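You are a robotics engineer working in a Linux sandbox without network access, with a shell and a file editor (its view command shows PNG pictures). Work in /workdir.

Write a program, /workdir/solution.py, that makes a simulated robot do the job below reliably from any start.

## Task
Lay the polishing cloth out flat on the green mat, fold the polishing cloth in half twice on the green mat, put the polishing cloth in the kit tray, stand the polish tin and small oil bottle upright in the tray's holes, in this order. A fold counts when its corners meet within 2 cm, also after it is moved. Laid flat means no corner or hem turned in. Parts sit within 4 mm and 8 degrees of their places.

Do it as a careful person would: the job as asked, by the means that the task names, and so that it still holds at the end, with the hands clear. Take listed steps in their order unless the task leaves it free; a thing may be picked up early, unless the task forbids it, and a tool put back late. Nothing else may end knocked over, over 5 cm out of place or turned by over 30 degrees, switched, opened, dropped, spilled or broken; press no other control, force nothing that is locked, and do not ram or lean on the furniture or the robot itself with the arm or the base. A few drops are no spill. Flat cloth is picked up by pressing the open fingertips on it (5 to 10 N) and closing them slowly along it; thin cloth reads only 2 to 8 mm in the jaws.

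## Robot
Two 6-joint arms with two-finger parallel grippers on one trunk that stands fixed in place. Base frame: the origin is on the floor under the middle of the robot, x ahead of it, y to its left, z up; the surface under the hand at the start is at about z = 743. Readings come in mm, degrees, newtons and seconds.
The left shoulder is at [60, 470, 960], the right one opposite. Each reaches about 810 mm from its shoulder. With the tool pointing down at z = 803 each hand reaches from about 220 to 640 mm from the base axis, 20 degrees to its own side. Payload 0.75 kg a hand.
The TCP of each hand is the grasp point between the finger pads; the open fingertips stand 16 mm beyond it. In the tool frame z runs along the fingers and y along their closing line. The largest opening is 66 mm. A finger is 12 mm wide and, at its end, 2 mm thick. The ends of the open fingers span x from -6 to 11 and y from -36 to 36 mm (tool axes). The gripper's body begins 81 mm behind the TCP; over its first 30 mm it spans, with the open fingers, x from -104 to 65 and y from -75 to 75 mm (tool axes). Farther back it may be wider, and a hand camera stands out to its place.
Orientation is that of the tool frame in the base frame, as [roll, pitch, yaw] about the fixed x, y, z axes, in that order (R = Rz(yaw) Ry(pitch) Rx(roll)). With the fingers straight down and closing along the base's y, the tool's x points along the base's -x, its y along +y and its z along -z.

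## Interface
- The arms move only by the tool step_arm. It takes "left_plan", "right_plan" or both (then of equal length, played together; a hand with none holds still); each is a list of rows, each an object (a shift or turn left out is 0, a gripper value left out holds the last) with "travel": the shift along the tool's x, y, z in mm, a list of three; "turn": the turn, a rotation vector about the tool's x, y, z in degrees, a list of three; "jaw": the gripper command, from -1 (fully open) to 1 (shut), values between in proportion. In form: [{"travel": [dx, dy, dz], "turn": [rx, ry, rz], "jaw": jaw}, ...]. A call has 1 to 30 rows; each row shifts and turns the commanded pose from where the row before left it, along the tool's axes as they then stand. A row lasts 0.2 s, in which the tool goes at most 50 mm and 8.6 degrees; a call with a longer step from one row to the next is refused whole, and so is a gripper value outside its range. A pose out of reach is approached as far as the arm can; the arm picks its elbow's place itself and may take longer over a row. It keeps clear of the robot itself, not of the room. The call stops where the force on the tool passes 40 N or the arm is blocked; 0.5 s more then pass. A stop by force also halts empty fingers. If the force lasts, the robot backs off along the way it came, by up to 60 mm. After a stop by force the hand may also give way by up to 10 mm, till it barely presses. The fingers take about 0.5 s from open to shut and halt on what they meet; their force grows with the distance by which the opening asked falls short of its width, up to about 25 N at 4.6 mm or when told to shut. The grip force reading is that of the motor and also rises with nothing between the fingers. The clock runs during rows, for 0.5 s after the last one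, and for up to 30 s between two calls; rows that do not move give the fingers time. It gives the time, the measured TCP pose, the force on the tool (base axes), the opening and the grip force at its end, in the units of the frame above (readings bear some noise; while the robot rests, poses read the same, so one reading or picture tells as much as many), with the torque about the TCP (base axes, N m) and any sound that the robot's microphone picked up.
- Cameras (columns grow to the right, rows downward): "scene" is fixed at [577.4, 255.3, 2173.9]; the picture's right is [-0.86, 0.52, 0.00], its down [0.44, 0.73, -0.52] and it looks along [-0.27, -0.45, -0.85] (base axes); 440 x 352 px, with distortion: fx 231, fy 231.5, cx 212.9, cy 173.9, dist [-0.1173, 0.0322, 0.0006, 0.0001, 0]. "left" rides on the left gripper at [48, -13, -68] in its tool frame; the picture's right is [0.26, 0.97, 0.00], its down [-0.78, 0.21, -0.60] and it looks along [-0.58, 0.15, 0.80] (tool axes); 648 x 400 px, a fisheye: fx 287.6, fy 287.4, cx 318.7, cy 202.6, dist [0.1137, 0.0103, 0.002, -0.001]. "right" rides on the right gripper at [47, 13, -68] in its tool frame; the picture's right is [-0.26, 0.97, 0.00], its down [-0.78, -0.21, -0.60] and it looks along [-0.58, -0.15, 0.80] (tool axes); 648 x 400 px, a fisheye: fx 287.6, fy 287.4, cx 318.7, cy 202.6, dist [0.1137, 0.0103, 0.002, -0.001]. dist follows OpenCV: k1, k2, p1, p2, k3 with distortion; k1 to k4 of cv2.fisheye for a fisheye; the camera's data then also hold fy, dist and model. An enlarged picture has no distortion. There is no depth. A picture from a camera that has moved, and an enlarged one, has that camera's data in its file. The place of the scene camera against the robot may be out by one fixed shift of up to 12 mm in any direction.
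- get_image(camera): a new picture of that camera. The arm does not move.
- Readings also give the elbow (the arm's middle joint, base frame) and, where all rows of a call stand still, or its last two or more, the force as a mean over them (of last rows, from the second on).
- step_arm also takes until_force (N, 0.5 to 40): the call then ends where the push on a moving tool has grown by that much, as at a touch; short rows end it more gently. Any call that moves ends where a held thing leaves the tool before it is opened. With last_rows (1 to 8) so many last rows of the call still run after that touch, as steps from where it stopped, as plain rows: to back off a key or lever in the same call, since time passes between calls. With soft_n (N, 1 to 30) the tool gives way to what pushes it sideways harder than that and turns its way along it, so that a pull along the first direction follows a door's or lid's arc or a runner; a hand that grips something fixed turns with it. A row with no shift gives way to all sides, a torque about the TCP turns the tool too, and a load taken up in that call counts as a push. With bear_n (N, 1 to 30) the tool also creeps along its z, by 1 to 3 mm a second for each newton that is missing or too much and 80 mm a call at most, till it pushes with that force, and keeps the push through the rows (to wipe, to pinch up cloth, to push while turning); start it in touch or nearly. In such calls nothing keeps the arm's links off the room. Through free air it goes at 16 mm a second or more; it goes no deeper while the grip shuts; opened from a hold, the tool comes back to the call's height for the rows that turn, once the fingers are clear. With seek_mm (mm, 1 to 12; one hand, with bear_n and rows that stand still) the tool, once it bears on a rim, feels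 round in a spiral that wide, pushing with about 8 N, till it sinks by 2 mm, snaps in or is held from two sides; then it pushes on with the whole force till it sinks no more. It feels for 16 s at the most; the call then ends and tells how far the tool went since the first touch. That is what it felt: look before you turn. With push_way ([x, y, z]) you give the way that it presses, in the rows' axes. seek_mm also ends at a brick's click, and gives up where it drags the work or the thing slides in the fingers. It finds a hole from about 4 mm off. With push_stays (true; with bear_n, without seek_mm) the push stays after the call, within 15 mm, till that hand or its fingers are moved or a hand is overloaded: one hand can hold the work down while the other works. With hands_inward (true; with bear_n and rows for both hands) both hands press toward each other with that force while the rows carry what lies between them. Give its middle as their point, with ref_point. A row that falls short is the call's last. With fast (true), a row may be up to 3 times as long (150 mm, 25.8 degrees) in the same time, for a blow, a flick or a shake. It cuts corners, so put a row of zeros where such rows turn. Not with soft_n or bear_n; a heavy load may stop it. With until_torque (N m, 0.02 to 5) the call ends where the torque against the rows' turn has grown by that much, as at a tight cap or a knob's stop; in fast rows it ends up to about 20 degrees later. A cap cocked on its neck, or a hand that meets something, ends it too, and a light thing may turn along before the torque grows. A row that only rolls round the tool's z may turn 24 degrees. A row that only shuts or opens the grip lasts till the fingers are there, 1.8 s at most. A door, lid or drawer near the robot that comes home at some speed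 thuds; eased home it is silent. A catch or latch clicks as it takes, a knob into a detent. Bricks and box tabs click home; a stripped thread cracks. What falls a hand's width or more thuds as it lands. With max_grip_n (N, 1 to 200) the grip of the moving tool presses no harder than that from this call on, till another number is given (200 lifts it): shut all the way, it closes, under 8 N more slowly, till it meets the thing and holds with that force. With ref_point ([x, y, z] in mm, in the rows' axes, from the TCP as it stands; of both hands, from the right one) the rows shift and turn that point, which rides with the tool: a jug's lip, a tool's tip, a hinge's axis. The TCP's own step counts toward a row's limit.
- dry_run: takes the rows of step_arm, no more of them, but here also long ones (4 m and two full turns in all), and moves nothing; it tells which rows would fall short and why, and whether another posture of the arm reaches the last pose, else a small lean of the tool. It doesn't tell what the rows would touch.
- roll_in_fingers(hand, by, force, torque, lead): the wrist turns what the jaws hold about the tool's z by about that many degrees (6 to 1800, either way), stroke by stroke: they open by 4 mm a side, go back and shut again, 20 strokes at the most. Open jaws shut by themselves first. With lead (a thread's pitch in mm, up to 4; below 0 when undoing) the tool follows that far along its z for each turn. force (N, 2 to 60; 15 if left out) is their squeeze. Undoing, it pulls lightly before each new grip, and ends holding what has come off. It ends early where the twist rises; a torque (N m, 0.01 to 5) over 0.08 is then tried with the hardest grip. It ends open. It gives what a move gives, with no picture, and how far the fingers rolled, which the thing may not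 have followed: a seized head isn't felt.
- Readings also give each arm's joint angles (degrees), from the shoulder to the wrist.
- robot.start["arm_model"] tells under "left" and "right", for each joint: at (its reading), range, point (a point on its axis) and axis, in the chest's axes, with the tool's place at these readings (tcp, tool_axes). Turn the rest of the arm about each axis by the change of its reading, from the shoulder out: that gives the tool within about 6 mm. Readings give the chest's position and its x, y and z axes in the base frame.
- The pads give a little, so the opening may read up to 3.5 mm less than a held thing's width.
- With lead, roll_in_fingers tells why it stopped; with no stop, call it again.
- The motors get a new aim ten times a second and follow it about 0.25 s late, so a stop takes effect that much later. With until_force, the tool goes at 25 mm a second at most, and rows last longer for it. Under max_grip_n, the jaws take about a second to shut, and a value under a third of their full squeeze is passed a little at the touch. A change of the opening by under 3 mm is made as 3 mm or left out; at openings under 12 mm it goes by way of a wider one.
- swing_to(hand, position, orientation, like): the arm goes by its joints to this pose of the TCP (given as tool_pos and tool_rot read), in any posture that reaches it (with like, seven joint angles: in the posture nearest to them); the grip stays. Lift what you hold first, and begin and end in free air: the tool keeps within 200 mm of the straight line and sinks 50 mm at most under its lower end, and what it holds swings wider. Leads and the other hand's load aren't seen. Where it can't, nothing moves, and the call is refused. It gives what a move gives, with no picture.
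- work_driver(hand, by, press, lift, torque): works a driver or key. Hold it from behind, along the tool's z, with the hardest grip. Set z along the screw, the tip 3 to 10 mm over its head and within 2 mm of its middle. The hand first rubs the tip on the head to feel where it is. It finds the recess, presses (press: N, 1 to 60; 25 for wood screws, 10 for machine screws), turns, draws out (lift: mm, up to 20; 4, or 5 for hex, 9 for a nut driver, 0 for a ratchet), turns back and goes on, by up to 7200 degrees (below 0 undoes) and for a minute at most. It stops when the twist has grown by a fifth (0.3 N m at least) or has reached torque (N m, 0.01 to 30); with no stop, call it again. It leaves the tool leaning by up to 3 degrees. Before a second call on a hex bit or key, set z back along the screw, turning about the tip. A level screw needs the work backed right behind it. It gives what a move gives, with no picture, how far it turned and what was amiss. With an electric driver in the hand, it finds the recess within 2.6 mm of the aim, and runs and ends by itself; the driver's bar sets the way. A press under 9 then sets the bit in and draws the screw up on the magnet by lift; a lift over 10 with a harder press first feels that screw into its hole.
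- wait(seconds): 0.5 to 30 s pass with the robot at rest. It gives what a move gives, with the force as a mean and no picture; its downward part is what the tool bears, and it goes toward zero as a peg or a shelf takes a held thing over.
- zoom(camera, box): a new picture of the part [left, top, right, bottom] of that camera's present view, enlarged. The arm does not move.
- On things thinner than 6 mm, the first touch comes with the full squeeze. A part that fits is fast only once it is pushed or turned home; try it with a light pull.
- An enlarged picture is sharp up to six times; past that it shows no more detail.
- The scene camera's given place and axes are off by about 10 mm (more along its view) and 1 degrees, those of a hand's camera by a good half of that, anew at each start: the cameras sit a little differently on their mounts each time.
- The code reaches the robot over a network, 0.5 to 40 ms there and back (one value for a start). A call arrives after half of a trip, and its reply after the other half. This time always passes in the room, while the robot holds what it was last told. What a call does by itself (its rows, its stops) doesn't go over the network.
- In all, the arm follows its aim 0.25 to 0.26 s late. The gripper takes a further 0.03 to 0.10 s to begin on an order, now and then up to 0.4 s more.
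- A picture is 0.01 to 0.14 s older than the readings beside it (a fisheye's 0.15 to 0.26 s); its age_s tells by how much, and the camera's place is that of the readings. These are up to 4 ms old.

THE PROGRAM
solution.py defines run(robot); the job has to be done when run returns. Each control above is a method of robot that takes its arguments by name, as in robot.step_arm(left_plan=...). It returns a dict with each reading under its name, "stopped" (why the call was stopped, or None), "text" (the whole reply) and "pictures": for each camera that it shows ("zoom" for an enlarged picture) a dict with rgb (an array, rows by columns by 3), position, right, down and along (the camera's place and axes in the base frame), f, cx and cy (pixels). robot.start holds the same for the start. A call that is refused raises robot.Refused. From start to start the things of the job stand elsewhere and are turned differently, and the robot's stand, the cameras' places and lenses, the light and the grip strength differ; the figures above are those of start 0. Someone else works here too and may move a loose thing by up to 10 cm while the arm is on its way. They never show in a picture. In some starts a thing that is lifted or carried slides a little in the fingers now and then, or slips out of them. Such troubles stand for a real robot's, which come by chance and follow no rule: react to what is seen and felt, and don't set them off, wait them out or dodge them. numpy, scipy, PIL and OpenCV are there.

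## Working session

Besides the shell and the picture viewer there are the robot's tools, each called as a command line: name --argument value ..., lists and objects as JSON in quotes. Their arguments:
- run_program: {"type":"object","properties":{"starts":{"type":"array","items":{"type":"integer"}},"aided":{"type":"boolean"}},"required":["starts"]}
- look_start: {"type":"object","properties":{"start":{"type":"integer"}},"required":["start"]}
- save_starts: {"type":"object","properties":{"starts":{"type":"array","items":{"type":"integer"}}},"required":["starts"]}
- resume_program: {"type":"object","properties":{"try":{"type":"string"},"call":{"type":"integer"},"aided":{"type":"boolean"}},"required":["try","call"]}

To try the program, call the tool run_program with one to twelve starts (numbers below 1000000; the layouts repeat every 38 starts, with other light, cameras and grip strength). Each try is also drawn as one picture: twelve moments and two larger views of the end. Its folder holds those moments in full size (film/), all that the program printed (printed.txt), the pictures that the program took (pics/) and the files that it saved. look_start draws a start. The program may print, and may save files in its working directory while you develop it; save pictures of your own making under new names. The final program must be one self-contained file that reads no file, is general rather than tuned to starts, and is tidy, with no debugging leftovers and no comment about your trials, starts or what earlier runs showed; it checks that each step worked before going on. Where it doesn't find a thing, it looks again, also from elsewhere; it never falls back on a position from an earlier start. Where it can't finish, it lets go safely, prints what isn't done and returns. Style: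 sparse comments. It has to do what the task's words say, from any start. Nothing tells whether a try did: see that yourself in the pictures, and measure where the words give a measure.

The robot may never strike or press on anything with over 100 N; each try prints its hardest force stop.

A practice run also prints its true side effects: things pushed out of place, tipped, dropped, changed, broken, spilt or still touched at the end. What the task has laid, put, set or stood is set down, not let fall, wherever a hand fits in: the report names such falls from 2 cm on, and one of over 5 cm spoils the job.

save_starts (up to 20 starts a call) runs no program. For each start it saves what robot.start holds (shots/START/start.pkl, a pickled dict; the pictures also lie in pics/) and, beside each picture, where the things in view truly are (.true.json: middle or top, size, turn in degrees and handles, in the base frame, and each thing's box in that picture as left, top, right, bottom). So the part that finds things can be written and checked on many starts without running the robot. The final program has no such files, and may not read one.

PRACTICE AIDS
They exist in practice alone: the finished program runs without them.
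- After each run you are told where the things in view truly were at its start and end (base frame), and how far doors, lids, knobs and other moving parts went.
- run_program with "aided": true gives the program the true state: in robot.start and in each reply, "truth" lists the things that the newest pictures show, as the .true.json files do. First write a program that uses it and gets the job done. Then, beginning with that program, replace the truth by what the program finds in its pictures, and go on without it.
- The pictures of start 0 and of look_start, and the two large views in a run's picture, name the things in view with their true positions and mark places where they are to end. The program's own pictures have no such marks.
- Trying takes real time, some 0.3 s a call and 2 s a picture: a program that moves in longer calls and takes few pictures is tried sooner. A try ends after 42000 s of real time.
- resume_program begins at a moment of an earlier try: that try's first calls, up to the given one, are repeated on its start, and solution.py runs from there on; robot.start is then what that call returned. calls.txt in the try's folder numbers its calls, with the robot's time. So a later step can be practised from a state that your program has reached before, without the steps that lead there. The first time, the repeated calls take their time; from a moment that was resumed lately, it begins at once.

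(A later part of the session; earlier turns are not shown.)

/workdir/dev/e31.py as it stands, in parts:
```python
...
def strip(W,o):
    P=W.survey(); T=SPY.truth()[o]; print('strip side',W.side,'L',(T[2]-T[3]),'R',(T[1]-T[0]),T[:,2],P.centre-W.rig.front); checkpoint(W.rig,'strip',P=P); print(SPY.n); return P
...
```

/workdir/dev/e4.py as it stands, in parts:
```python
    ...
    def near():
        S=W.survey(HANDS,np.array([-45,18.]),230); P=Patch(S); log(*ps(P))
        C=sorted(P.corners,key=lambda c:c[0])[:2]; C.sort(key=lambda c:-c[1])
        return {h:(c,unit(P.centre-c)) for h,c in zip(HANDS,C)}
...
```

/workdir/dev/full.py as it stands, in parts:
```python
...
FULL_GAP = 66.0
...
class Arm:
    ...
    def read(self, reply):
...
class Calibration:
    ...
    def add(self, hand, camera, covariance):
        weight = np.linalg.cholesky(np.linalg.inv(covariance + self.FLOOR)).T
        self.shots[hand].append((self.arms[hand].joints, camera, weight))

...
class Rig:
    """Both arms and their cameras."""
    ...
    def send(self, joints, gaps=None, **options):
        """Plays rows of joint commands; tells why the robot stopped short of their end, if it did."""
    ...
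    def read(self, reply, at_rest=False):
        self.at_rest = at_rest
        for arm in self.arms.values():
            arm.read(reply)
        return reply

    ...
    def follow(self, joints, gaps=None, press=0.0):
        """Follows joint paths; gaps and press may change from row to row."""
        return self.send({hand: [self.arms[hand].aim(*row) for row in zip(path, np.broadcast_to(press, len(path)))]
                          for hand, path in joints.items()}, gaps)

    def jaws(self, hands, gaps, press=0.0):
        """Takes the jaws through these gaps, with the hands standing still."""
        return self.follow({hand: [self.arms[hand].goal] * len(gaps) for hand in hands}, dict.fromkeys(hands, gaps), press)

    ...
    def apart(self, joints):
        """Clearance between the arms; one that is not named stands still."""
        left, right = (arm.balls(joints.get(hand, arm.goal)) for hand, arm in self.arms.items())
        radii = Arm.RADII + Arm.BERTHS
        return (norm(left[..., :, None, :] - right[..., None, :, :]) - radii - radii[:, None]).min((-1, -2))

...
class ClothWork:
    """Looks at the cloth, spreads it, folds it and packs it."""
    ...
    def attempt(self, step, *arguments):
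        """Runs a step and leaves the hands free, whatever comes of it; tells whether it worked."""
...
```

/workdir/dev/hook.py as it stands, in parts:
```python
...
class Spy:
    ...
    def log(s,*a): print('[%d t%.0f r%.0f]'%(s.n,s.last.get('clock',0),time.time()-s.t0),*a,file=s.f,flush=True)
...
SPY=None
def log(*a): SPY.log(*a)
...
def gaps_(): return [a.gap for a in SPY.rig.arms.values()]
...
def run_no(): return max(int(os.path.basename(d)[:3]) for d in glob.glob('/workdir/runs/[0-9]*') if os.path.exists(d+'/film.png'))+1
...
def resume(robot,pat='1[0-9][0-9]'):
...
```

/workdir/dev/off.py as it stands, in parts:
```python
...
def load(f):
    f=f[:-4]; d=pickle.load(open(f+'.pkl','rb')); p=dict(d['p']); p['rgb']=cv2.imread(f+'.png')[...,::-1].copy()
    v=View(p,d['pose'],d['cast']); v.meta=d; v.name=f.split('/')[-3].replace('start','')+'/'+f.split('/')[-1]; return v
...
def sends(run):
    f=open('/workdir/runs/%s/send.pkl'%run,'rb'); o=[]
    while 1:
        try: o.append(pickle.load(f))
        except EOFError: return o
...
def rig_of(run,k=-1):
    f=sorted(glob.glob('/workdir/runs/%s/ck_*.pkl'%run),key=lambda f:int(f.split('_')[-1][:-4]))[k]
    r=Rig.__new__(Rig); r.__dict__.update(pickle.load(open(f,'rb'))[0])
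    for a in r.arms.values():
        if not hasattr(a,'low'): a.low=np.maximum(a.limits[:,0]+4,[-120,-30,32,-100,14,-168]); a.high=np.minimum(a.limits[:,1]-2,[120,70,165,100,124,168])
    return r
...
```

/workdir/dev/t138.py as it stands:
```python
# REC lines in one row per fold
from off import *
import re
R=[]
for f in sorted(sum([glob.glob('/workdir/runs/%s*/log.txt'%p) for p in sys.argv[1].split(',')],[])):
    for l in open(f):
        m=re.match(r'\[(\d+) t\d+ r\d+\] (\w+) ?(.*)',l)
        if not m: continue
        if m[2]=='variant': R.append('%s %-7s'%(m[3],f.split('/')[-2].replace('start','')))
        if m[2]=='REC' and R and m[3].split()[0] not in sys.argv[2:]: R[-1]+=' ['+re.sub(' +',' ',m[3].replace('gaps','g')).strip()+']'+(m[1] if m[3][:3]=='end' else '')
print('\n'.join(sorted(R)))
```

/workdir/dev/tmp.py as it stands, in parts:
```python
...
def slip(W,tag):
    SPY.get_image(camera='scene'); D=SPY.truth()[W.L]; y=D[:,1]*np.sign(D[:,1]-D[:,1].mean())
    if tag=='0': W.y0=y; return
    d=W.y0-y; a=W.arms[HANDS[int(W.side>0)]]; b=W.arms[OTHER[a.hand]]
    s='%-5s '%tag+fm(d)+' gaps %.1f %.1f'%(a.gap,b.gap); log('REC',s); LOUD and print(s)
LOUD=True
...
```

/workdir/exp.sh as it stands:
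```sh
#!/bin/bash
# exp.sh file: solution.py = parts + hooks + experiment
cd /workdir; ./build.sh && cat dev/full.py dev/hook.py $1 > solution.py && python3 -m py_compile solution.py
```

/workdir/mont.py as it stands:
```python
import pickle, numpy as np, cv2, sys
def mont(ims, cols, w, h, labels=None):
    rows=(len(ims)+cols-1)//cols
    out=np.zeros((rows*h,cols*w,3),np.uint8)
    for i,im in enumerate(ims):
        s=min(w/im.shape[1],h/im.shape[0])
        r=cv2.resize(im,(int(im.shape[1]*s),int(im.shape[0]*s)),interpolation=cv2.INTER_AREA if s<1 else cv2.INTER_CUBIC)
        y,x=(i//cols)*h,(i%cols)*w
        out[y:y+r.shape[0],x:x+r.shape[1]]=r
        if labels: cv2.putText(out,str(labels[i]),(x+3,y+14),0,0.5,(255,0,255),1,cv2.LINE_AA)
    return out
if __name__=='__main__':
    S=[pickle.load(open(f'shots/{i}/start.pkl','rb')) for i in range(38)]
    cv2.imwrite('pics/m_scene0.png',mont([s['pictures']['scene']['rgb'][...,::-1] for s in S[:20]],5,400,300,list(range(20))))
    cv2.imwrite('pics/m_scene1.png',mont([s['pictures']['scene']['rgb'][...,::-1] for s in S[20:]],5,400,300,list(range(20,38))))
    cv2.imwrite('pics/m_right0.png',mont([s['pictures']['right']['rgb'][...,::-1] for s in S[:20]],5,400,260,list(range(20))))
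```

```bash
cd /workdir; for s in 41 52 28 13 20 21 45 64 7 70; do echo "$s: $(grep CHECKPOINT runs/148_start$s/log.txt | tr '\n' ' ')"; done; sed -n 1,58p src/b_arm.py
```

```text
41: [134 t209 r433] CHECKPOINT flat [159 t251 r554] CHECKPOINT strip [198 t307 r733] CHECKPOINT packet 
52: [156 t236 r557] CHECKPOINT flat [181 t276 r667] CHECKPOINT strip [221 t334 r829] CHECKPOINT packet 
28: [163 t257 r569] CHECKPOINT flat [192 t303 r686] CHECKPOINT strip [233 t362 r822] CHECKPOINT packet 
13: [136 t205 r398] CHECKPOINT flat [161 t245 r508] CHECKPOINT strip 
20: [140 t217 r429] CHECKPOINT flat [165 t259 r550] CHECKPOINT strip [204 t316 r735] CHECKPOINT packet 
21: [201 t311 r697] CHECKPOINT flat [226 t353 r807] CHECKPOINT strip [265 t409 r964] CHECKPOINT packet 
45: [128 t188 r357] CHECKPOINT flat [153 t231 r484] CHECKPOINT strip [196 t296 r753] CHECKPOINT packet 
64: [139 t216 r416] CHECKPOINT flat [164 t258 r539] CHECKPOINT strip [204 t320 r737] CHECKPOINT packet 
7: [133 t211 r412] CHECKPOINT flat [158 t255 r531] CHECKPOINT strip [195 t313 r756] CHECKPOINT packet 
70: [136 t208 r406] CHECKPOINT flat [165 t252 r533] CHECKPOINT strip [205 t317 r749] CHECKPOINT packet 
# ---------------------------------------------------------------- arms

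class Arm:
    """Kinematics of one arm, as read and as calibrated against the mat."""

    # joint offsets, camera mount shift and turn, sag of shoulder and elbow
    PRIOR = np.array([1.2, 1, 1, 3, 2, 3, 6, 6, 10, 0.5, 0.5, 0.5, 0.3, 0.3])
    # balls (x, y, z from the fingertips, radius) that cover the hand; the first two are the fingers
    BALLS = np.array([[0, 16, -24, 22], [0, -16, -24, 22], [0, 25, -68, 34], [0, -25, -68, 34],
                      [0, 42, -116, 42], [0, -42, -116, 42], [0, 0, -166, 48], [0, 0, -216, 48],
                      [-76, 0, -108, 40], [40, 0, -98, 28]], float)
    RADII = np.r_[BALLS[:, 3], [55] * 4]
    # the robot keeps the other arm this much farther off the wrist
    BERTHS = np.array([0, 0, 0, 0, 0, 0, 3, 3, 0, 0, 11, 0, 0, 0])
    # how far each joint stays off its command: degrees, degrees per burden, degrees per N m
    FRICTION = np.array([0.3, 0.0, 0.25, 0.15, 0.13, 0.33])
    DRAG = np.array([0.0, 0.55, 0.27, 0.0, 0.0, 0.0])
    SAG = np.array([0.0, 0.95, 0.6, 0.0, 0.0, 0.0])
    SOFTNESS = np.array([0.3, 0.28, 0.24, 0.6, 0.24, 0.0])

    def __init__(self, hand, start):
        model = start["arm_model"][hand]
        points = np.array(model["point"])
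        upper = points[3] - points[1]
        self.hand = hand
        self.spin = np.sign(model["axis"][0][2])
        self.shoulder = points[1] + np.round(start["chest position"])
        self.links = norm(upper), norm(points[5] - points[3]), norm(model["tcp"] - points[5]) + TIP
        self.crook = np.degrees(np.arccos(upper[2] / norm(upper))) - model["at"][1]
        self.stops = np.delete(model["range"], 2, 0).T
        self.low = np.maximum(self.stops[0] + 4, [-120, -30, 32, -100, 14, -168])
        self.high = np.minimum(self.stops[1] - 2, [120, 70, 165, 100, 124, 168])
        self.base = np.eye(4)
        self.errors = np.zeros(len(self.PRIOR))
        self.read(start)
        self.mount = np.linalg.inv(self.chain(self.joints)) @ camera_frame(start["pictures"][hand])
        self.command = self.joints - 0.7 * self.SAG * self.burden(self.joints)
        self.goal = self.joints.copy()
        self.lead = np.zeros(6)
        self.bias = np.zeros(6)

    def read(self, reply):
        key = self.hand + "_"
        if key + "tool_pos" not in reply:
            return
        R = Rotation.from_euler("xyz", reply[key + "tool_rot"], degrees=True).as_matrix()
        self.joints = self.unchain(frame(reply[key + "tool_pos"] + TIP * R[:, 2], R))
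        self.force = np.array(reply.get(key + "mean force", reply[key + "wrist_force"]))
        self.posture = list(reply[key + "joint angles"])
        self.gap = reply[key + "finger_gap"]

    def chain(self, q):
        """Fingertip pose in the base frame for joint angles q."""
        q = np.moveaxis(q, -1, 0)
        swivel = rot_z(self.spin * q[0])
        upper = swivel @ rot_y(q[1] + self.crook)
        fore = swivel @ rot_y(q[1] + q[2])
        tool = fore @ rot_z(self.spin * q[3]) @ rot_y(q[4]) @ rot_z(self.spin * q[5])
```

```bash
cd /workdir; cat dev/e48.py | tail -15; cat > dev/e51.py <<'E'
import re
def jaws_(self,hands,gaps,press=0.0):
    gaps=list(gaps); press=list(np.broadcast_to(press,len(gaps)))
    if len(set(press))>1: return _jaws(self,hands,gaps,press)
    while gaps:
        r=self.read(self.robot.step_arm(**{h+'_plan':[{'jaw':float(1-2*g/FULL_GAP)} for g in gaps] for h in hands}))
        print('J',len(gaps),r['clock'],r['stopped'],[(self.arms[h].force.round(),(self.arms[h].pose-self.arms[h].target)[:3,3],self.arms[h].gap) for h in hands])
        if not r['stopped']: break
        print(r['text'][:400])
        gaps=gaps[int(re.search(r'row (\d+)',r['stopped'])[1]):]
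_jaws=Rig.jaws; Rig.jaws=jaws_
@guarded
def run(robot):
    global SNAP
    SNAP=False
    rig=resume(robot); W=ClothWork(rig); W.L=SPY.extra['L']; P=SPY.extra['P']
    W.attempt(fold2,W,P,dict(b=(13,30,0,10),fin=26,low=5,h=4.5,hang=135))
E
cat dev/x48.py dev/e51.py > dev/tmp.py; ./exp.sh dev/tmp.py
```

```text
    keep=CREASE,ClothWork.scoop; CREASE=Bite(*V['b']); ClothWork.scoop=scoop2; W.V=V; f=W.folds[1]._replace(hang=V['hang'])
    try: g=W.take_crease(P,f)
    finally: CREASE,ClothWork.scoop=keep
    first=W.bar; first[4]+=V.get('slack',0); W.carry(bar_poses(first+[0,0,5,0,0,0],g),40); slip(W,'slack'); W.carry(bar_poses(first+[0,0,35,0,0,0],g),60); slip(W,'55')
    rows = [(*f.centre + (CLOTH / 4 + 3 + (short - 1) * f.hang) * heading(f.turn), 11 + rise * (f.hang - 11),90 + f.turn, first[4] + V.get('span',1), V.get('pitch',-35)) for short, rise in W.DESCENT]
    W.carry(bar_poses((*first[:2], f.hang + 35, *first[3:]),g),90); rec(W,W.L,'lift',first[3]-90); W.carry(bar_poses(rows[0],g),90); W.rig.pause(.5); rec(W,W.L,'hang',f.turn)
    W.carry(bar_poses(rows[1:], g), 60); W.release(HANDS, -1.5 * heading(f.turn))
    W.extent = box_of(f.centre, np.abs(rot_z(f.turn)[:2, :2]) @ [CLOTH / 4, first[4] / 2] + 30); W.bite=TOP_LAYER
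    P=W.survey(); rec(W,W.L,'end',f.turn); return P
PLAN={141:dict(b=(13,60,0,10),hang=133,slack=-9),142:dict(b=(13,30,0,10),fin=23,low=5,h=0,hang=138,slack=-9),143:dict(b=(5,60,0,10),hang=133,slack=-4),138:dict(b=(13,60,0,10),hang=133),139:dict(b=(13,30,7,10),again=(40,0,10),hang=133),140:dict(b=(13,30,4.5,10),fin=18,h=0,hang=138)}
@guarded
def run(robot):
    global SNAP
    SNAP=False; V=PLAN[run_no()]; print(V)
    rig=resume(robot); W=ClothWork(rig); W.L=strip_layers(W); P=fold2(W,SPY.extra['P'],V); checkpoint(rig,'packet',P=P); profile(W,P,'%d'%SPY.n)
```

resume_program --try "148_start41" --call 159 --aided true

```text
start 41: the program ran to its end; ended at 312 s after 40 calls; force stops 0; side effects: none; picture: runs/149_start41/film.png
truly, at the start (base frame, mm): polishing cloth middle [380.0, 110.0, 761.0], its own corners [[317.0, 189.0, 744.0], [388.0, 115.0, 744.0], [488.0, 10.0, 744.0], [319.0, 130.0, 748.0]], 21% lying open; green mat top [443.0, 131.0, 743.0], turned -90.0 degrees; kit tray top [364.0, -254.0, 745.0], turned -90.0 degrees; polish tin middle [497.0, 422.0, 754.0], turned 90.0 degrees; small oil bottle middle [262.0, 423.0, 777.0], turned -114.0 degrees; kit tray middle [403.0, -254.0, 755.0], turned -90.0 degrees
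truly, at the end (base frame, mm): polishing cloth middle [472.0, -45.0, 752.0], its own corners [[520.0, -59.0, 744.0], [578.0, -66.0, 744.0], [575.0, -83.0, 746.0], [508.0, -92.0, 746.0]], 24% lying open; green mat top [443.0, 131.0, 743.0], turned -90.0 degrees; kit tray top [364.0, -254.0, 745.0], turned -90.0 degrees; polish tin middle [497.0, 422.0, 754.0], turned 90.0 degrees; small oil bottle middle [262.0, 423.0, 777.0], turned -114.0 degrees; kit tray middle [403.0, -254.0, 755.0], turned -90.0 degrees
J 12 267.2 stopped in row 6 (left hand): the held thing left the tool; the commanded pose is now the measured one [(array([-3.,  3., 18.]), array([ 0.3, -0.9,  1.3]), 13.7), (array([-1.,  2., 14.]), array([2.1, 2.7, 4.2]), 14.8)]
clock: 267.2
left_tool_pos: [502.7, 56.6, 766.4]
left_tool_rot: [176.1, 17.8, 174.4]
left_wrist_force: [-4.6, 4.3, 1.4]
left_mean force: [-3.42, 3.41, 18.33]
left_ft_torque: [-0.05, -0.08, 0.04]
left_finger_gap: 13.7
left_grip_force: 0.3
left_joint angles: [47.9, 58.9, 0.0, 52.1, -17.3, 59.4, 50.4]
left_elbow: [253.1, 256.8, 1064.1]
right_tool_pos: [367.3, 72.9, 763.1]
right_tool_rot: [178.2, 36.3
J 6 269.6 None [(array([-1.,  1.,  2.]), array([ 1. , -1.5,  1.4]), 2.2), (array([-1., -5.,  1.]), array([2.4, 2.4, 5.2]), 2.9)]
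g30    14   8   5  10 gaps 2.2 2.9
J 3 273.4 None [(array([ 7., -8., -3.]), array([ 9.4, -9.5, 32.5]), 24.1), (array([ 5., 13., -4.]), array([ 5.4,  9.6, 31.3]), 23.8)]
open   45  18  22  26 gaps 24.1 24.1
J 5 281.4 None [(array([-3.,  3.,  2.]), array([  9.2, -10.8,  30.1]), 4.0), (array([1., 2., 1.]), array([ 6.8, 13.1, 30. ]), 4.0)]
shut   45  17  22  26 gaps 4.0 4.0
up     46  18  22  26 gaps 4.0 4.0
hang  -53 -53  -3   0 | -135 -172 -161 -151 | 200 200 200 200 M57 [4.0, 4.0]
end   -29 -29  31  28 |   6 -29   3  20 |   1   3   3   1 M75
```

```bash
cd /workdir; cat > dev/e52.py <<'E'
def gather(W,poses,gap,hold,press):
    rig=W.rig; rig.jaws(poses,[gap]*2,[press/2,press]); V=W.V
    steps=V['steps']
    stop=rig.send({h:[W.arms[h].command]*len(steps) for h in poses},dict.fromkeys(poses,steps),**V.get('opt',{}))
    log('gather',stop[:20],SPY.last['clock'],gaps_()); LOUD and print('stop:',stop[:30],gaps_())
    rig.follow({h:[W.arms[h].goal]*2 for h in poses},dict.fromkeys(poses,[0,0]),[0 if stop else press,0])
    if 'opt' in V: rig.send({h:[W.arms[h].command] for h in poses},dict.fromkeys(poses,[0]),max_grip_n=200)
    slip(W,'g%d'%gap)
PLAN={150:dict(steps=[0]),151:dict(steps=[0],opt=dict(max_grip_n=40)),152:dict(steps=[25,20,15,0])}
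@guarded
def run(robot):
    global SNAP
    SNAP=False
    rig=resume(robot); W=ClothWork(rig); W.L=SPY.extra['L']; P=SPY.extra['P']
    W.attempt(fold2,W,P,dict(b=(13,30,0,10),fin=26,low=5,h=4.5,hang=135,**PLAN[run_no()]))
E
cat dev/x48.py dev/e52.py > dev/tmp.py; ./exp.sh dev/tmp.py
```

```text
(no output)
```

resume_program --try "148_start41" --call 159 --aided true

```text
start 41: the program ran to its end; ended at 311 s after 38 calls; force stops 0; side effects: none; picture: runs/150_start41/film.png
truly, at the start (base frame, mm): polishing cloth middle [380.0, 110.0, 761.0], its own corners [[317.0, 189.0, 744.0], [388.0, 115.0, 744.0], [488.0, 10.0, 744.0], [319.0, 130.0, 748.0]], 21% lying open; green mat top [443.0, 131.0, 743.0], turned -90.0 degrees; kit tray top [364.0, -254.0, 745.0], turned -90.0 degrees; polish tin middle [497.0, 422.0, 754.0], turned 90.0 degrees; small oil bottle middle [262.0, 423.0, 777.0], turned -114.0 degrees; kit tray middle [403.0, -254.0, 755.0], turned -90.0 degrees
truly, at the end (base frame, mm): polishing cloth middle [457.0, 32.0, 747.0], its own corners [[549.0, 86.0, 744.0], [552.0, 87.0, 751.0], [563.0, 73.0, 754.0], [557.0, 74.0, 744.0]], 27% lying open; green mat top [443.0, 131.0, 743.0], turned -90.0 degrees; kit tray top [364.0, -254.0, 745.0], turned -90.0 degrees; polish tin middle [497.0, 422.0, 754.0], turned 90.0 degrees; small oil bottle middle [262.0, 423.0, 777.0], turned -114.0 degrees; kit tray middle [403.0, -254.0, 755.0], turned -90.0 degrees
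stop:  [4.0, 4.0]
g30    15  10   6  13 gaps 2.2 3.6
open   15  10   8  16 gaps 24.1 23.8
shut   22   9  13  23 gaps 4.7 5.0
up     25  12  16  26 gaps 4.7 5.0
hang    1   5   9  10 |   1  -9 -10   3 | 142 154 155 133 M26 [4.3, 4.7]
end    -8   4  10  -5 |   4  -5  -4   5 |   1   1  11   8 M22
```

resume_program --try "148_start41" --call 159 --aided true

```text
start 41: the program ran to its end; ended at 305 s after 36 calls; force stops 0; side effects: none; picture: runs/151_start41/film.png
truly, at the start (base frame, mm): polishing cloth middle [380.0, 110.0, 761.0], its own corners [[317.0, 189.0, 744.0], [388.0, 115.0, 744.0], [488.0, 10.0, 744.0], [319.0, 130.0, 748.0]], 21% lying open; green mat top [443.0, 131.0, 743.0], turned -90.0 degrees; kit tray top [364.0, -254.0, 745.0], turned -90.0 degrees; polish tin middle [497.0, 422.0, 754.0], turned 90.0 degrees; small oil bottle middle [262.0, 423.0, 777.0], turned -114.0 degrees; kit tray middle [403.0, -254.0, 755.0], turned -90.0 degrees
truly, at the end (base frame, mm): polishing cloth middle [457.0, 26.0, 747.0], its own corners [[550.0, 81.0, 744.0], [552.0, 81.0, 751.0], [563.0, 67.0, 753.0], [561.0, 64.0, 744.0]], 27% lying open; green mat top [443.0, 131.0, 743.0], turned -90.0 degrees; kit tray top [364.0, -254.0, 745.0], turned -90.0 degrees; polish tin middle [497.0, 422.0, 754.0], turned 90.0 degrees; small oil bottle middle [262.0, 423.0, 777.0], turned -114.0 degrees; kit tray middle [403.0, -254.0, 755.0], turned -90.0 degrees
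stop:  [3.6, 4.0]
g30    16   9   5  13 gaps 2.9 4.0
open   16   8   6  14 gaps 23.8 23.8
shut   24  10  13  23 gaps 4.7 4.7
up     24  10  16  26 gaps 4.7 4.7
hang    5   4  10  13 |   7  -3  -1   9 | 144 156 155 134 M26 [4.7, 4.3]
end    -9   7   8  -7 |   5  -7  -4   6 |   1   1  10   8 M21
```

```bash
cd /workdir/dev; python3 t138.py 148 | cut -c1-260
```

```text
Aa 148_13  [g30 13 13 12 12 g 3.7 2.7] [open 20 20 15 16 g 23.8 23.8] [shut 22 21 22 23 g 6.1 3.4] [up 28 28 27 28 g 3.7 5.1]
Aa 148_20  [g30 12 10 11 10 g 3.9 2.7] [open 18 16 16 16 g 23.8 23.8] [shut 26 22 22 22 g 5.1 4.3] [up 30 26 26 26 g 5.1 4.3] [hang 4 22 27 38 | 7 -1 -1 4 | 137 137 140 124 M36 [4.7, 4.3]] [end -5 0 6 -1 | 1 -6 1 4 | 1 3 5 9 M12]204
Aa 148_21  [g30 17 17 9 9 g 2.6 3.0] [open 20 20 12 13 g 24.4 23.9] [shut 30 29 18 19 g 5.3 4.9] [up 31 30 23 23 g 5.3 4.9] [hang -14 -10 -5 29 | 7 10 -2 16 | 138 139 143 131 M44 [4.6, 5.3]] [end -7 -1 6 2 | 1 2 -4 0 | 1 5 5 13 M15]265
Aa 148_28  [g30 8 0 -1 -3 g 0.0 1.6] [open 11 3 0 -1 g 24.0 24.4] [shut 15 5 5 6 g 3.6 4.4] [up 16 5 5 7 g 4.0 4.4] [hang -99 -96 -37 -11 | -99 -126 -192 -168 | 159 160 160 150 M112 [4.0, 3.6]] [end -47 -43 39 51 | 46 9 -46 -8 | 1 1 1 6 M126]233
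Aa 148_41  [g30 15 7 4 12 g 2.5 3.6] [open 20 12 8 16 g 24.5 23.4] [shut 22 12 14 24 g 4.7 7.2] [up 23 13 16 26 g 4.7 4.7] [hang 3 8 11 12 | 6 -3 -4 8 | 141 154 155 132 M26 [4.7, 4.3]] [end -12 7 11 -6 | 5 -5 -4 4 | 1 1 10 9 M26]198
Aa 148_45  [g30 16 15 9 9 g 3.0 3.0] [open 21 20 15 15 g 24.1 24.1] [shut 26 26 20 20 g 4.8 4.8] [up 27 27 25 25 g 4.8 4.8] [hang -18 -17 7 12 | 10 16 18 24 | 136 139 138 133 M33 [4.4, 4.8]] [end -8 0 4 4 | -2 0 0 2 | 1 2 4 6 M13]196
Aa 148_52  [g30 17 7 3 11 g 2.1 4.5] [open 19 10 6 14 g 24.1 23.8] [shut 24 10 14 22 g 4.5 4.9] [up 29 15 15 23 g 4.5 4.9] [hang -6 2 8 10 | 13 0 0 17 | 140 153 154 131 M29 [4.9, 4.5]] [end -13 8 10 -5 | 8 -6 -7 5 | 4 2 5 7 M28]221
Aa 148_64  [g30 16 15 9 8 g 3.1 4.2] [open 21 21 11 11 g 24.1 24.1] [shut 25 25 22 22 g 5.2 4.6] [up 25 25 26 27 g 5.2 4.6] [hang -8 1 6 27 | 6 11 3 16 | 134 140 136 132 M36 [4.8, 4.4]] [end -7 0 3 4 | 0 1 -3 2 | 1 1 1 6 M12]204
Aa 148_7   [g30 17 16 9 10 g 3.0 2.7] [open 19 19 15 17 g 23.9 23.6] [shut 24 24 17 21 g 4.6 4.9] [up 27 26 19 23 g 4.6 4.9] [hang -20 4 5 27 | 10 18 11 24 | 135 138 142 128 M50 [4.9, 4.6]] [end -8 0 7 1 | 2 1 -5 2 | 1 1 4 6 M17]195
Aa 148_70  [g30 15 13 11 12 g 2.7 3.2] [open 19 17 17 18 g 23.7 24.2] [shut 24 22 20 21 g 4.8 5.6] [up 28 26 24 25 g 4.5 4.9] [hang -12 0 8 30 | 16 20 11 25 | 134 137 136 127 M44 [4.5, 4.5]] [end -9 -1 4 5 | 4 2 -5 -1 | 1 1 5 11 M17]205
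```

```bash
cd /workdir/dev; cat > t150.py <<'E'
import sys,glob,re,ast,numpy as np,pickle
for run in sys.argv[1:]:
  for f in sorted(glob.glob('../runs/%s_*/log.txt'%run)):
    last=F=None; out=[]; pin=None; want=False
    for l in open(f):
        m=re.match(r'\[(\d+) t\d+ r\d+\] (\w+) ?(.*)',l)
        if not m: continue
        T=re.search(r'\[\[.*\]\]',m[3])
        if m[2]=='patch' and T: last=np.array(ast.literal_eval(T[0]),float); ps=m[3][:T.start()]
        if m[2]=='CHECKPOINT' and m[3].strip()=='flat': F=last
        if m[2]=='CHECKPOINT' and m[3].strip()=='strip':
            far=np.argsort(F[:,0])[2:]; near=np.argsort(F[:,0])[:2]; A,B=far[np.argsort(-F[far,1])],near[np.argsort(-F[near,1])]
            out.append('top-bottom %s %s'%((last[A]-last[B]).astype(int).tolist(),ps)); want=True
        if m[2]=='pinch' and want: out.append(m[3][m[3].index("[('l'"):-8]); want=False
    print(f.split('/')[2],*out)
E
python3 t150.py 148
```

```text
148_start13 top-bottom [[2, 0, 4], [0, 2, 8]] u11.65 [163. 330. 166. 326.] b [2. 3. 2. 2.] r2 s6 a0.51 k1 [100. 100. 100.   6.]  [('l', [-24, 25, 4], 0, 36), ('r', [114, 26, 2], 0, 11)]
148_start20 top-bottom [[2, 5, 4], [1, 5, 5]] u11.56 [165. 330. 164. 331.] b [3. 3. 2. 1.] r5 s6 a0.52 k4 [100. 100. 100.   8.]  [('l', [60, -37, 2], 0, 11), ('r', [-77, -39, 4], 0, 36)]
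148_start21 top-bottom [[3, -1, 6], [-1, -2, 6]] u11.57 [164. 332. 165. 327.] b [1. 4. 3. 2.] r4 s7 a0.51 k1 [100. 100. 100.   3.]  [('l', [-77, 28, 5], 0, 42), ('r', [61, 30, 2], 0, 11)]
148_start28 top-bottom [[20, -18, 8], [1, -15, 1]] u11.68 [162. 341. 167. 327.] b [ 2.  3. 13.  3.] r13 s17 a0.52 k2 [100. 100. 100.   5.]  [('l', [-75, -18, 4], -1, 36), ('r', [63, -22, 2], -1, 11)]
148_start41 top-bottom [[1, 3, 2], [0, 4, 5]] u11.79 [167. 332. 161. 328.] b [3. 3. 3. 3.] r5 s7 a0.51 k5 [100. 100. 100.   5.]  [('l', [68, -59, 2], 0, 11), ('r', [-69, -60, 4], 0, 36)]
148_start45 top-bottom [[1, 0, 1], [-3, 3, 2]] u11.60 [164. 330. 166. 325.] b [2. 3. 2. 2.] r3 s7 a0.51 k3 [100. 100. 100.   4.]  [('l', [-22, 24, 4], 0, 36), ('r', [117, 27, 2], 0, 11)]
148_start52 top-bottom [[4, -5, 4], [0, -5, 5]] u11.67 [164. 330. 163. 332.] b [2. 3. 5. 4.] r4 s8 a0.51 k-3 [100. 100. 100.   4.]  [('l', [-23, -22, 4], 0, 36), ('r', [114, -24, 2], 0, 11)]
148_start64 top-bottom [[-3, -1, 4], [4, -3, 3]] u11.60 [165. 329. 164. 331.] b [2. 2. 4. 2.] r3 s8 a0.51 k-0 [100. 100. 100.   4.]  [('l', [112, -60, 2], 0, 11), ('r', [-26, -59, 4], 0, 36)]
148_start7 top-bottom [[3, 1, 1], [-1, 0, 2]] u11.58 [164. 331. 165. 327.] b [2. 3. 2. 2.] r2 s6 a0.51 k3 [100. 100. 100.   4.]  [('l', [-21, 26, 4], 0, 36), ('r', [117, 28, 2], 0, 11)]
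148_start70 top-bottom [[3, 0, 7], [-1, -2, 2]] u11.65 [163. 331. 166. 328.] b [2. 3. 3. 3.] r2 s6 a0.51 k4 [100. 100. 100.   2.]  [('l', [-79, 25, 4], 1, 36), ('r', [58, 29, 2], 1, 11)]
```

```bash
cd /workdir; python3 - <<'E'
s=open('dev/e52.py').read()
s=s.replace("PLAN={150:dict(steps=[0]),151:dict(steps=[0],opt=dict(max_grip_n=40)),152:dict(steps=[25,20,15,0])}","PLAN={152:dict(steps=[0],b=(13,30,0,16)),153:dict(steps=[0],b=(22,30,0,10))}")
s=s.replace("dict(b=(13,30,0,10),fin=26,low=5,h=4.5,hang=135,**PLAN[run_no()])","{**dict(b=(13,30,0,10),fin=26,low=5,h=4.5,hang=135),**PLAN[run_no()]}")
open('dev/e52.py','w').write(s)
E
cat dev/x48.py dev/e52.py > dev/tmp.py; ./exp.sh dev/tmp.py
```

```text
(no output)
```

resume_program --try "148_start41" --call 159 --aided true

```text
start 41: the program ran to its end; ended at 311 s after 40 calls; force stops 0; side effects: none; picture: runs/152_start41/film.png
truly, at the start (base frame, mm): polishing cloth middle [380.0, 110.0, 761.0], its own corners [[317.0, 189.0, 744.0], [388.0, 115.0, 744.0], [488.0, 10.0, 744.0], [319.0, 130.0, 748.0]], 21% lying open; green mat top [443.0, 131.0, 743.0], turned -90.0 degrees; kit tray top [364.0, -254.0, 745.0], turned -90.0 degrees; polish tin middle [497.0, 422.0, 754.0], turned 90.0 degrees; small oil bottle middle [262.0, 423.0, 777.0], turned -114.0 degrees; kit tray middle [403.0, -254.0, 755.0], turned -90.0 degrees
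truly, at the end (base frame, mm): polishing cloth middle [455.0, 36.0, 747.0], its own corners [[546.0, 92.0, 744.0], [549.0, 92.0, 753.0], [557.0, 85.0, 751.0], [553.0, 84.0, 745.0]], 26% lying open; green mat top [443.0, 131.0, 743.0], turned -90.0 degrees; kit tray top [364.0, -254.0, 745.0], turned -90.0 degrees; polish tin middle [497.0, 422.0, 754.0], turned 90.0 degrees; small oil bottle middle [262.0, 423.0, 777.0], turned -114.0 degrees; kit tray middle [403.0, -254.0, 755.0], turned -90.0 degrees
stop:  [4.0, 4.0]
g30    15  14  12  13 gaps 3.6 4.0
open   18  17  14  15 gaps 24.5 23.8
shut   25  22  25  24 gaps 4.7 5.0
up     25  23  25  23 gaps 4.7 4.7
hang   11  19  24  24 |   6   4   5  11 | 139 141 141 128 M18 [4.7, 4.3]
end    -6   3   7  -3 |   2  -3  -1   3 |   1   2   8  10 M15
```

resume_program --try "148_start41" --call 159 --aided true

```text
start 41: the program ran to its end; ended at 316 s after 37 calls; force stops 0; side effects: none; picture: runs/153_start41/film.png
truly, at the start (base frame, mm): polishing cloth middle [380.0, 110.0, 761.0], its own corners [[317.0, 189.0, 744.0], [388.0, 115.0, 744.0], [488.0, 10.0, 744.0], [319.0, 130.0, 748.0]], 21% lying open; green mat top [443.0, 131.0, 743.0], turned -90.0 degrees; kit tray top [364.0, -254.0, 745.0], turned -90.0 degrees; polish tin middle [497.0, 422.0, 754.0], turned 90.0 degrees; small oil bottle middle [262.0, 423.0, 777.0], turned -114.0 degrees; kit tray middle [403.0, -254.0, 755.0], turned -90.0 degrees
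truly, at the end (base frame, mm): polishing cloth middle [455.0, 36.0, 747.0], its own corners [[547.0, 91.0, 744.0], [548.0, 92.0, 753.0], [557.0, 87.0, 752.0], [552.0, 86.0, 745.0]], 26% lying open; green mat top [443.0, 131.0, 743.0], turned -90.0 degrees; kit tray top [364.0, -254.0, 745.0], turned -90.0 degrees; polish tin middle [497.0, 422.0, 754.0], turned 90.0 degrees; small oil bottle middle [262.0, 423.0, 777.0], turned -114.0 degrees; kit tray middle [403.0, -254.0, 755.0], turned -90.0 degrees
stop:  [6.8, 4.0]
g30    15  12  15  21 gaps 4.0 2.9
open   18  16  16  22 gaps 24.5 23.8
shut   26  23  23  33 gaps 5.0 4.7
up     28  25  30  41 gaps 4.3 4.7
hang    8  14  24  25 |  15  13  14  17 | 140 140 143 129 M21 [4.3, 4.7]
end    -4   2   6  -4 |   1  -2   0   2 |   1   2   9  10 M13
```

```bash
cd /workdir/dev; grep -E "STOP|INFEAS|FAIL" ../runs/148_start13/log.txt | tail -6 | cut -c1-330; cat off.py | head -30; cat > t151.py <<'E'
import sys,glob,pickle,collections,numpy as np
c=collections.Counter(); n=collections.Counter()
for run in sys.argv[1:]:
  for f in glob.glob('../runs/%s_*/send.pkl'%run):
    f=open(f,'rb'); seen=set()
    while 1:
        try: d=pickle.load(f)
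        except EOFError: break
        if d['n'] in seen: continue
        seen.add(d['n']); k='>'.join(x for x in d['by'] if x not in('g','follow','attempt','spread','run','rel_','cycle_'))[-34:]; n[k]+=1
        if d['stop']: c[k,d['stop'].split(':')[-1][:22]]+=1
for k,v in c.most_common(): print(k,v,'of',n[k[0]])
E
python3 t151.py 129 148
```

```text
[83 t105 r160] STOP step_arm stopped in row 10 (right hand): the held thing left the tool
[170 t259 r541] STOP step_arm stopped in row 6 (right hand): the held thing left the tool;
[181 t270 r616] STOP step_arm stopped in row 2 (right hand): the held thing left the tool;
[181 t270 r616] STOP refused swing_to it found no way there; nothing moved
[184 t272 r625] STOP short  can: row 1 (row 1: the arm would meet the other arm; short by 9.0 mm and 1.0 degrees)
[185 t273 r628] STOP refused swing_to it found no way there; nothing moved
import sys,glob,pickle,os,time
sys.path.insert(0,'/workdir'); sys.path.insert(0,'/workdir/dev')
from full import *
from mont import mont
np.set_printoptions(precision=2,suppress=True,linewidth=190)
def load(f):
    f=f[:-4]; d=pickle.load(open(f+'.pkl','rb')); p=dict(d['p']); p['rgb']=cv2.imread(f+'.png')[...,::-1].copy()
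    v=View(p,d['pose'],d['cast']); v.meta=d; v.name=f.split('/')[-3].replace('start','')+'/'+f.split('/')[-1]; return v
def meta(f): return pickle.load(open(f[:-4]+'.pkl','rb'))
def files(pat,kind=None,fn=None):
    return [f for f in sorted(glob.glob('/workdir/runs/'+pat+'/v/*.pkl')) if (kind is None or meta(f)['kind']==kind) and (fn is None or fn in meta(f)['stack'])]
def truth(v,name='polishing cloth',key='own_corners'):
    for t in v.meta['truth'] or []:
        if t['name']==name and key in t:
            x=np.array(t[key]); return x-v.meta['mat'] if x.ndim and x.shape[-1]==3 else x
def line(im,v,a,b,col,n=60):
    for u in v.project(np.linspace(a,b,n)): cv2.circle(im,(int(u[0]),int(u[1])),1,col,-1)
def show(ims,cols,w,h,labels=None,name='a'): cv2.imwrite('/workdir/pics/%s.png'%name,mont(ims,cols,w,h,labels))
def sends(run):
    f=open('/workdir/runs/%s/send.pkl'%run,'rb'); o=[]
    while 1:
        try: o.append(pickle.load(f))
        except EOFError: return o
import types,full
_m=types.ModuleType('devmod'); sys.modules['devmod']=_m; _m.__dict__.update(full.__dict__)
def rig_of(run,k=-1):
    f=sorted(glob.glob('/workdir/runs/%s/ck_*.pkl'%run),key=lambda f:int(f.split('_')[-1][:-4]))[k]
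    r=Rig.__new__(Rig); r.__dict__.update(pickle.load(open(f,'rb'))[0])
    for a in r.arms.values():
        if not hasattr(a,'low'): a.low=np.maximum(a.limits[:,0]+4,[-120,-30,32,-100,14,-168]); a.high=np.minimum(a.limits[:,1]-2,[120,70,165,100,124,168])
('lay_out>pinch>scoop', ' the held thing left t') 44 of 121
('pinch>scoop2>gather>jaws', ' the held thing left t') 7 of 30
('lay_fold>carry>move', ' the held thing left t') 5 of 143
('take_crease>pinch>scoop', ' the held thing left t') 4 of 46
('lay_out>pinch>scoop>move', ' the held thing left t') 3 of 121
('fold2>carry>move', ' the held thing left t') 3 of 31
('trail>pinch>scoop', ' the held thing left t') 2 of 14
('pinch>scoop2><lambda>>move', ' the held thing left t') 2 of 30
('let_down>release>move', 'out of reach') 1 of 12
('deepen>jaws', ' the held thing left t') 1 of 36
('lay_out>carry>move', ' the held thing left t') 1 of 272
('lay_out>pinch>move', 'out of reach') 1 of 346
('pinch>scoop2>jaws', ' the held thing left t') 1 of 20
('fold2>carry>move', 'out of reach') 1 of 31
```

```bash
cd /workdir/dev; cat > t152.py <<'E'
from off import *
for s in (13,20,21,41,45,52,64,7,70):
    run='148_start%d'%s; r=rig_of(run); S=sends(run); out=[]
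    for a,b in zip(S,S[1:]):
        if a['n']==b['n'] and a['h']!=b['h'] and ('scoop2' in a['by'] or 'fold2' in a['by']):
            out.append('%d%s'%(r.apart({x['h']:x['cmd'] for x in(a,b)}),'!' if 'reach' in a['stop'] else '*' if a['stop'] else ''))
    print(s,*out)
E
python3 t152.py; grep -n "jaws" ../runs/148_start13/log.txt | tail -5 | cut -c1-200
```

```text
13 -7 -7 -8 -3 -6* -6 -1 -1 -4 -4 13* -22!
20 -5 -6 -5 0 -4* -4 2 2 -1 -1 0 57 40 28 29 25 86 40
21 9 11 12 16 16 12 16 16 13 11* 16 77 43 39 38 21 64 50
41 -6 -4 -2 4 -2* -2 1 1 0 0 0 60 55* 44 33 34 28 92
45 0 -1 0 5 3* 3 5 5 4 4 5 58 36* 40 33 33 15 52 43
52 -2 -2 0 5 2* 2 7 7 4 4 5 51 40 27 27 11 69 58
64 6 -1 0 7 1* 1 5 5 4 4 5 55 43 32 33 14 34 46
7 0 2 3 8 8 3 7 7 4 4 6 64 39 38* 36 37 18 41
70 1 0 0 5 5 0 3 3 2 2 -1* 53 41 35 35 26 68 38
45:[169 t256 r525] jaws [('l', array([ 1.8, -2.6,  2.5]), array([-1., -0., 16.]), 29.6, 0.4), ('r', array([ 0.3, -0.4,  0.6]), array([ 2., -0., 17.]), 29.9, 0.0)]
47:[172 t260 r551] jaws [('l', array([-0. ,  0.9,  0.7]), array([ 2., -6., -5.]), 13.9, 0.1), ('r', array([-0.5, -0.4,  1.2]), array([ -8., -10.,   0.]), 13.3, 0.0)]
48:[173 t262 r562] jaws [('l', array([1.2, 1.1, 3.9]), array([-1.,  4., -2.]), 2.7, 32.2), ('r', array([0.1, 0.4, 0.7]), array([-5., -6.,  1.]), 3.7, 4.1)]
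50:[176 t265 r584] jaws [('l', array([3. , 1.8, 9.2]), array([-2.,  5.,  1.]), 23.8, 0.1), ('r', array([-0.7,  0.9,  3.4]), array([ 2.,  3., -3.]), 23.8, 0.1)]
52:[179 t269 r605] jaws [('l', array([ 3.1, -0.6,  9.3]), array([-3.,  7.,  2.]), 3.4, 25.7), ('r', array([-0.4, -0.5, -1.5]), array([-2., -2.,  3.]), 6.1, 4.7)]
```

```bash
cd /workdir; cat dev/ed.py; cat dev/t104.py; cat dev/e45.py | tail -40; sed -n 1,45p src/a_geometry.py
```

```text
def rep(f,old,new,n=1):
    f='/workdir/'+f; s=open(f).read(); assert s.count(old)>=1,('missing',old[:60]); assert n is None or s.count(old)==n,('many',old[:60]); open(f,'w').write(s.replace(old,new))
def cut(f,a,b,new):
    f='/workdir/'+f; s=open(f).read(); i=s.index(a); j=s.index(b,i+1) if b else len(s); open(f,'w').write(s[:i]+new+s[j:])
def add(f,new): open('/workdir/'+f,'a').write(new)
from t42 import *
seen=set()
for s in range(38):
    rig=ideal(s)
    if not rig or tuple(rig.mat) in seen: continue
    seen.add(tuple(rig.mat)); W=ClothWork(fake(rig)); o=[]
    _p,_r=W.pinch,W.release
    W.pinch=lambda P,*a,**k:(o.append(('P',[yt(T)[1:] for h,T in P.items()])),_p(P,*a,**k))[1]
    W.release=lambda H,*a:(o.append(('R',[lean(rig.arms[h].target) for h in H])),_r(H,*a)); W.survey=lambda:None
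    try:
        W.find_edge=lambda h,g,w:g; rig.look=rig.pause=lambda *a,**k:None
        W.lay_fold(W.take_crease(patch(W.place,[163,163]),W.folds[0]),W.folds[0]); rig.withdraw()
        g=W.take_crease(patch(W.folds[0].centre,[81,163]),W.folds[1]); W.deepen(); W.lay_fold(g,W.folds[1]); rig.withdraw()
    except Failure as e: o.append(e)
    L=np.array(rig.log); print(s,rig.mat[:2].astype(int),(W.folds[0].centre+rig.mat[:2]).astype(int),str(o).translate(str.maketrans('','',"(),'")),'ap%.0f j2 %.1f'%(L[:,0].min(),L[:,1].max()))
            if not m or int(m[1])>n: continue
            T=re.search(r'\[\[.*\]\]',m[3])
            if m[2]=='patch' and T: last=np.array(ast.literal_eval(T[0]),float)
            if m[2]=='CHECKPOINT' and m[3].strip()=='flat': F=last
        return flat_layers(W,F)
def flat_layers(W,F):
    far=np.argsort(F[:,0])[2:]; near=np.argsort(F[:,0])[:2]; A,B=far[np.argsort(-F[far,1])],near[np.argsort(-F[near,1])]; i=int(W.side>0); return [A[i],B[i],B[1-i],A[1-i]]
def rec(W,L,tag,turn):
    rig=W.rig; SPY.get_image(camera='scene'); D=SPY.truth()[L]; M=norm(D[:,None]-D).max(); z=D[:,2].copy(); D=D-rig.arms[HANDS[int(W.side>0)]].pose[:3,3]; a=D[:,:2]@heading(turn); b=-W.side*(D[:,:2]@heading(turn+90))
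    if tag in('end','strip','tray'): a-=a.mean(); b-=b.mean()
    else: z=-D[:,2]
    s='%-5s %s | %s | %s M%.0f %s'%(tag,fm(a),fm(b),fm(z),M,gaps_() if tag=='hang' else ''); print(s); log('REC',s)
def cycle_(W,K,P,rng):
    rig=W.rig; V=rng.integers(0,2,2); log('variant','A'+''.join(c[v] for c,v in zip(('fF','hH'),V)))
    f=W.folds[0]; P=W.lay_fold(W.take_crease(P,f),f); checkpoint(rig,'strip',P=P)
    if mis(True)>15: return
    f=W.folds[1]._replace(hang=[135,125][V[0]]); W.FIN=[8,18][V[0]]; W.HOLD=[4.5,5.2][V[1]]
    g=W.take_crease(P,f); W.deepen(); P=W.lay_fold(g,f)
    checkpoint(rig,'packet',P=P,tray=K.tray); M=mis(); profile(W,P,'%d'%SPY.n)
    if M>24: return
    K.locate_tray(); W.attempt(W.pack,P,K.tray)
    P=W.in_tray(K.tray); c,ways=P.open_corner(heading(90),W.side); rig.inspect('right',box_of(c,[30,30]),42); checkpoint(rig,'packed',P=P,tray=K.tray)
    if SPY.n<LAST: W.bite=HEM; W.unpack(P,K.tray)
LAST=400
_sv=ClothWork.survey
def sv(s):
    if SPY.n>LAST+170 and traceback.extract_stack()[-2].name=='spread': raise Failure('enough')
    return _sv(s)
ClothWork.survey=sv
@guarded
def run(robot):
    global SNAP
    SNAP=False
    rig=begin(robot); rig.calibrate(); K=KitWork(rig); K.locate(TIN,BOTTLE); K.locate_tray(); W=ClothWork(rig); W.TRIES=10
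    rng=np.random.default_rng(int(robot.start['left_tool_pos'][0]*10))
    while SPY.n<LAST+25:
      try:
        P=W.spread(); checkpoint(rig,'flat',P=P); W.attempt(cycle_,W,K,P,rng)
      except Failure as e: log('FAILURE',e); break
    rig.withdraw()
"""Spread, fold and pack a polishing cloth, then stand the tin and the bottle in the tray.

Places are given in the mat's frame: origin in the middle of its top, x away from the
robot, y to the robot's left, z up, in mm. Hand poses are those of the fingertips.
"""
import collections
import contextlib
import copy
import itertools

import cv2
import numpy as np
from scipy import ndimage
from scipy.interpolate import BPoly
from scipy.optimize import least_squares
from scipy.spatial import cKDTree
from scipy.spatial.transform import Rotation

HANDS = ("left", "right")
SIDE = {"left": 1, "right": -1}
OTHER = {"left": "right", "right": "left"}
UP = np.array([0.0, 0.0, 1.0])

TIP = 16.0
FULL_GAP = 66.0
MAT_HEIGHT = 743.0
MAT_HALF = np.array([228.0, 238.0])
GRID_PITCH = 20.0
GRID_ORIGIN = np.array([10.0, 0.0])
CLOTH = 326.0


class Failure(Exception):
    """A step that could not be done."""


# ---------------------------------------------------------------- geometry

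def unit(v):
    v = np.asarray(v, float)
    return v / (np.linalg.norm(v, axis=-1, keepdims=True) + 1e-12)


def norm(v):
    return np.linalg.norm(v, axis=-1)
```

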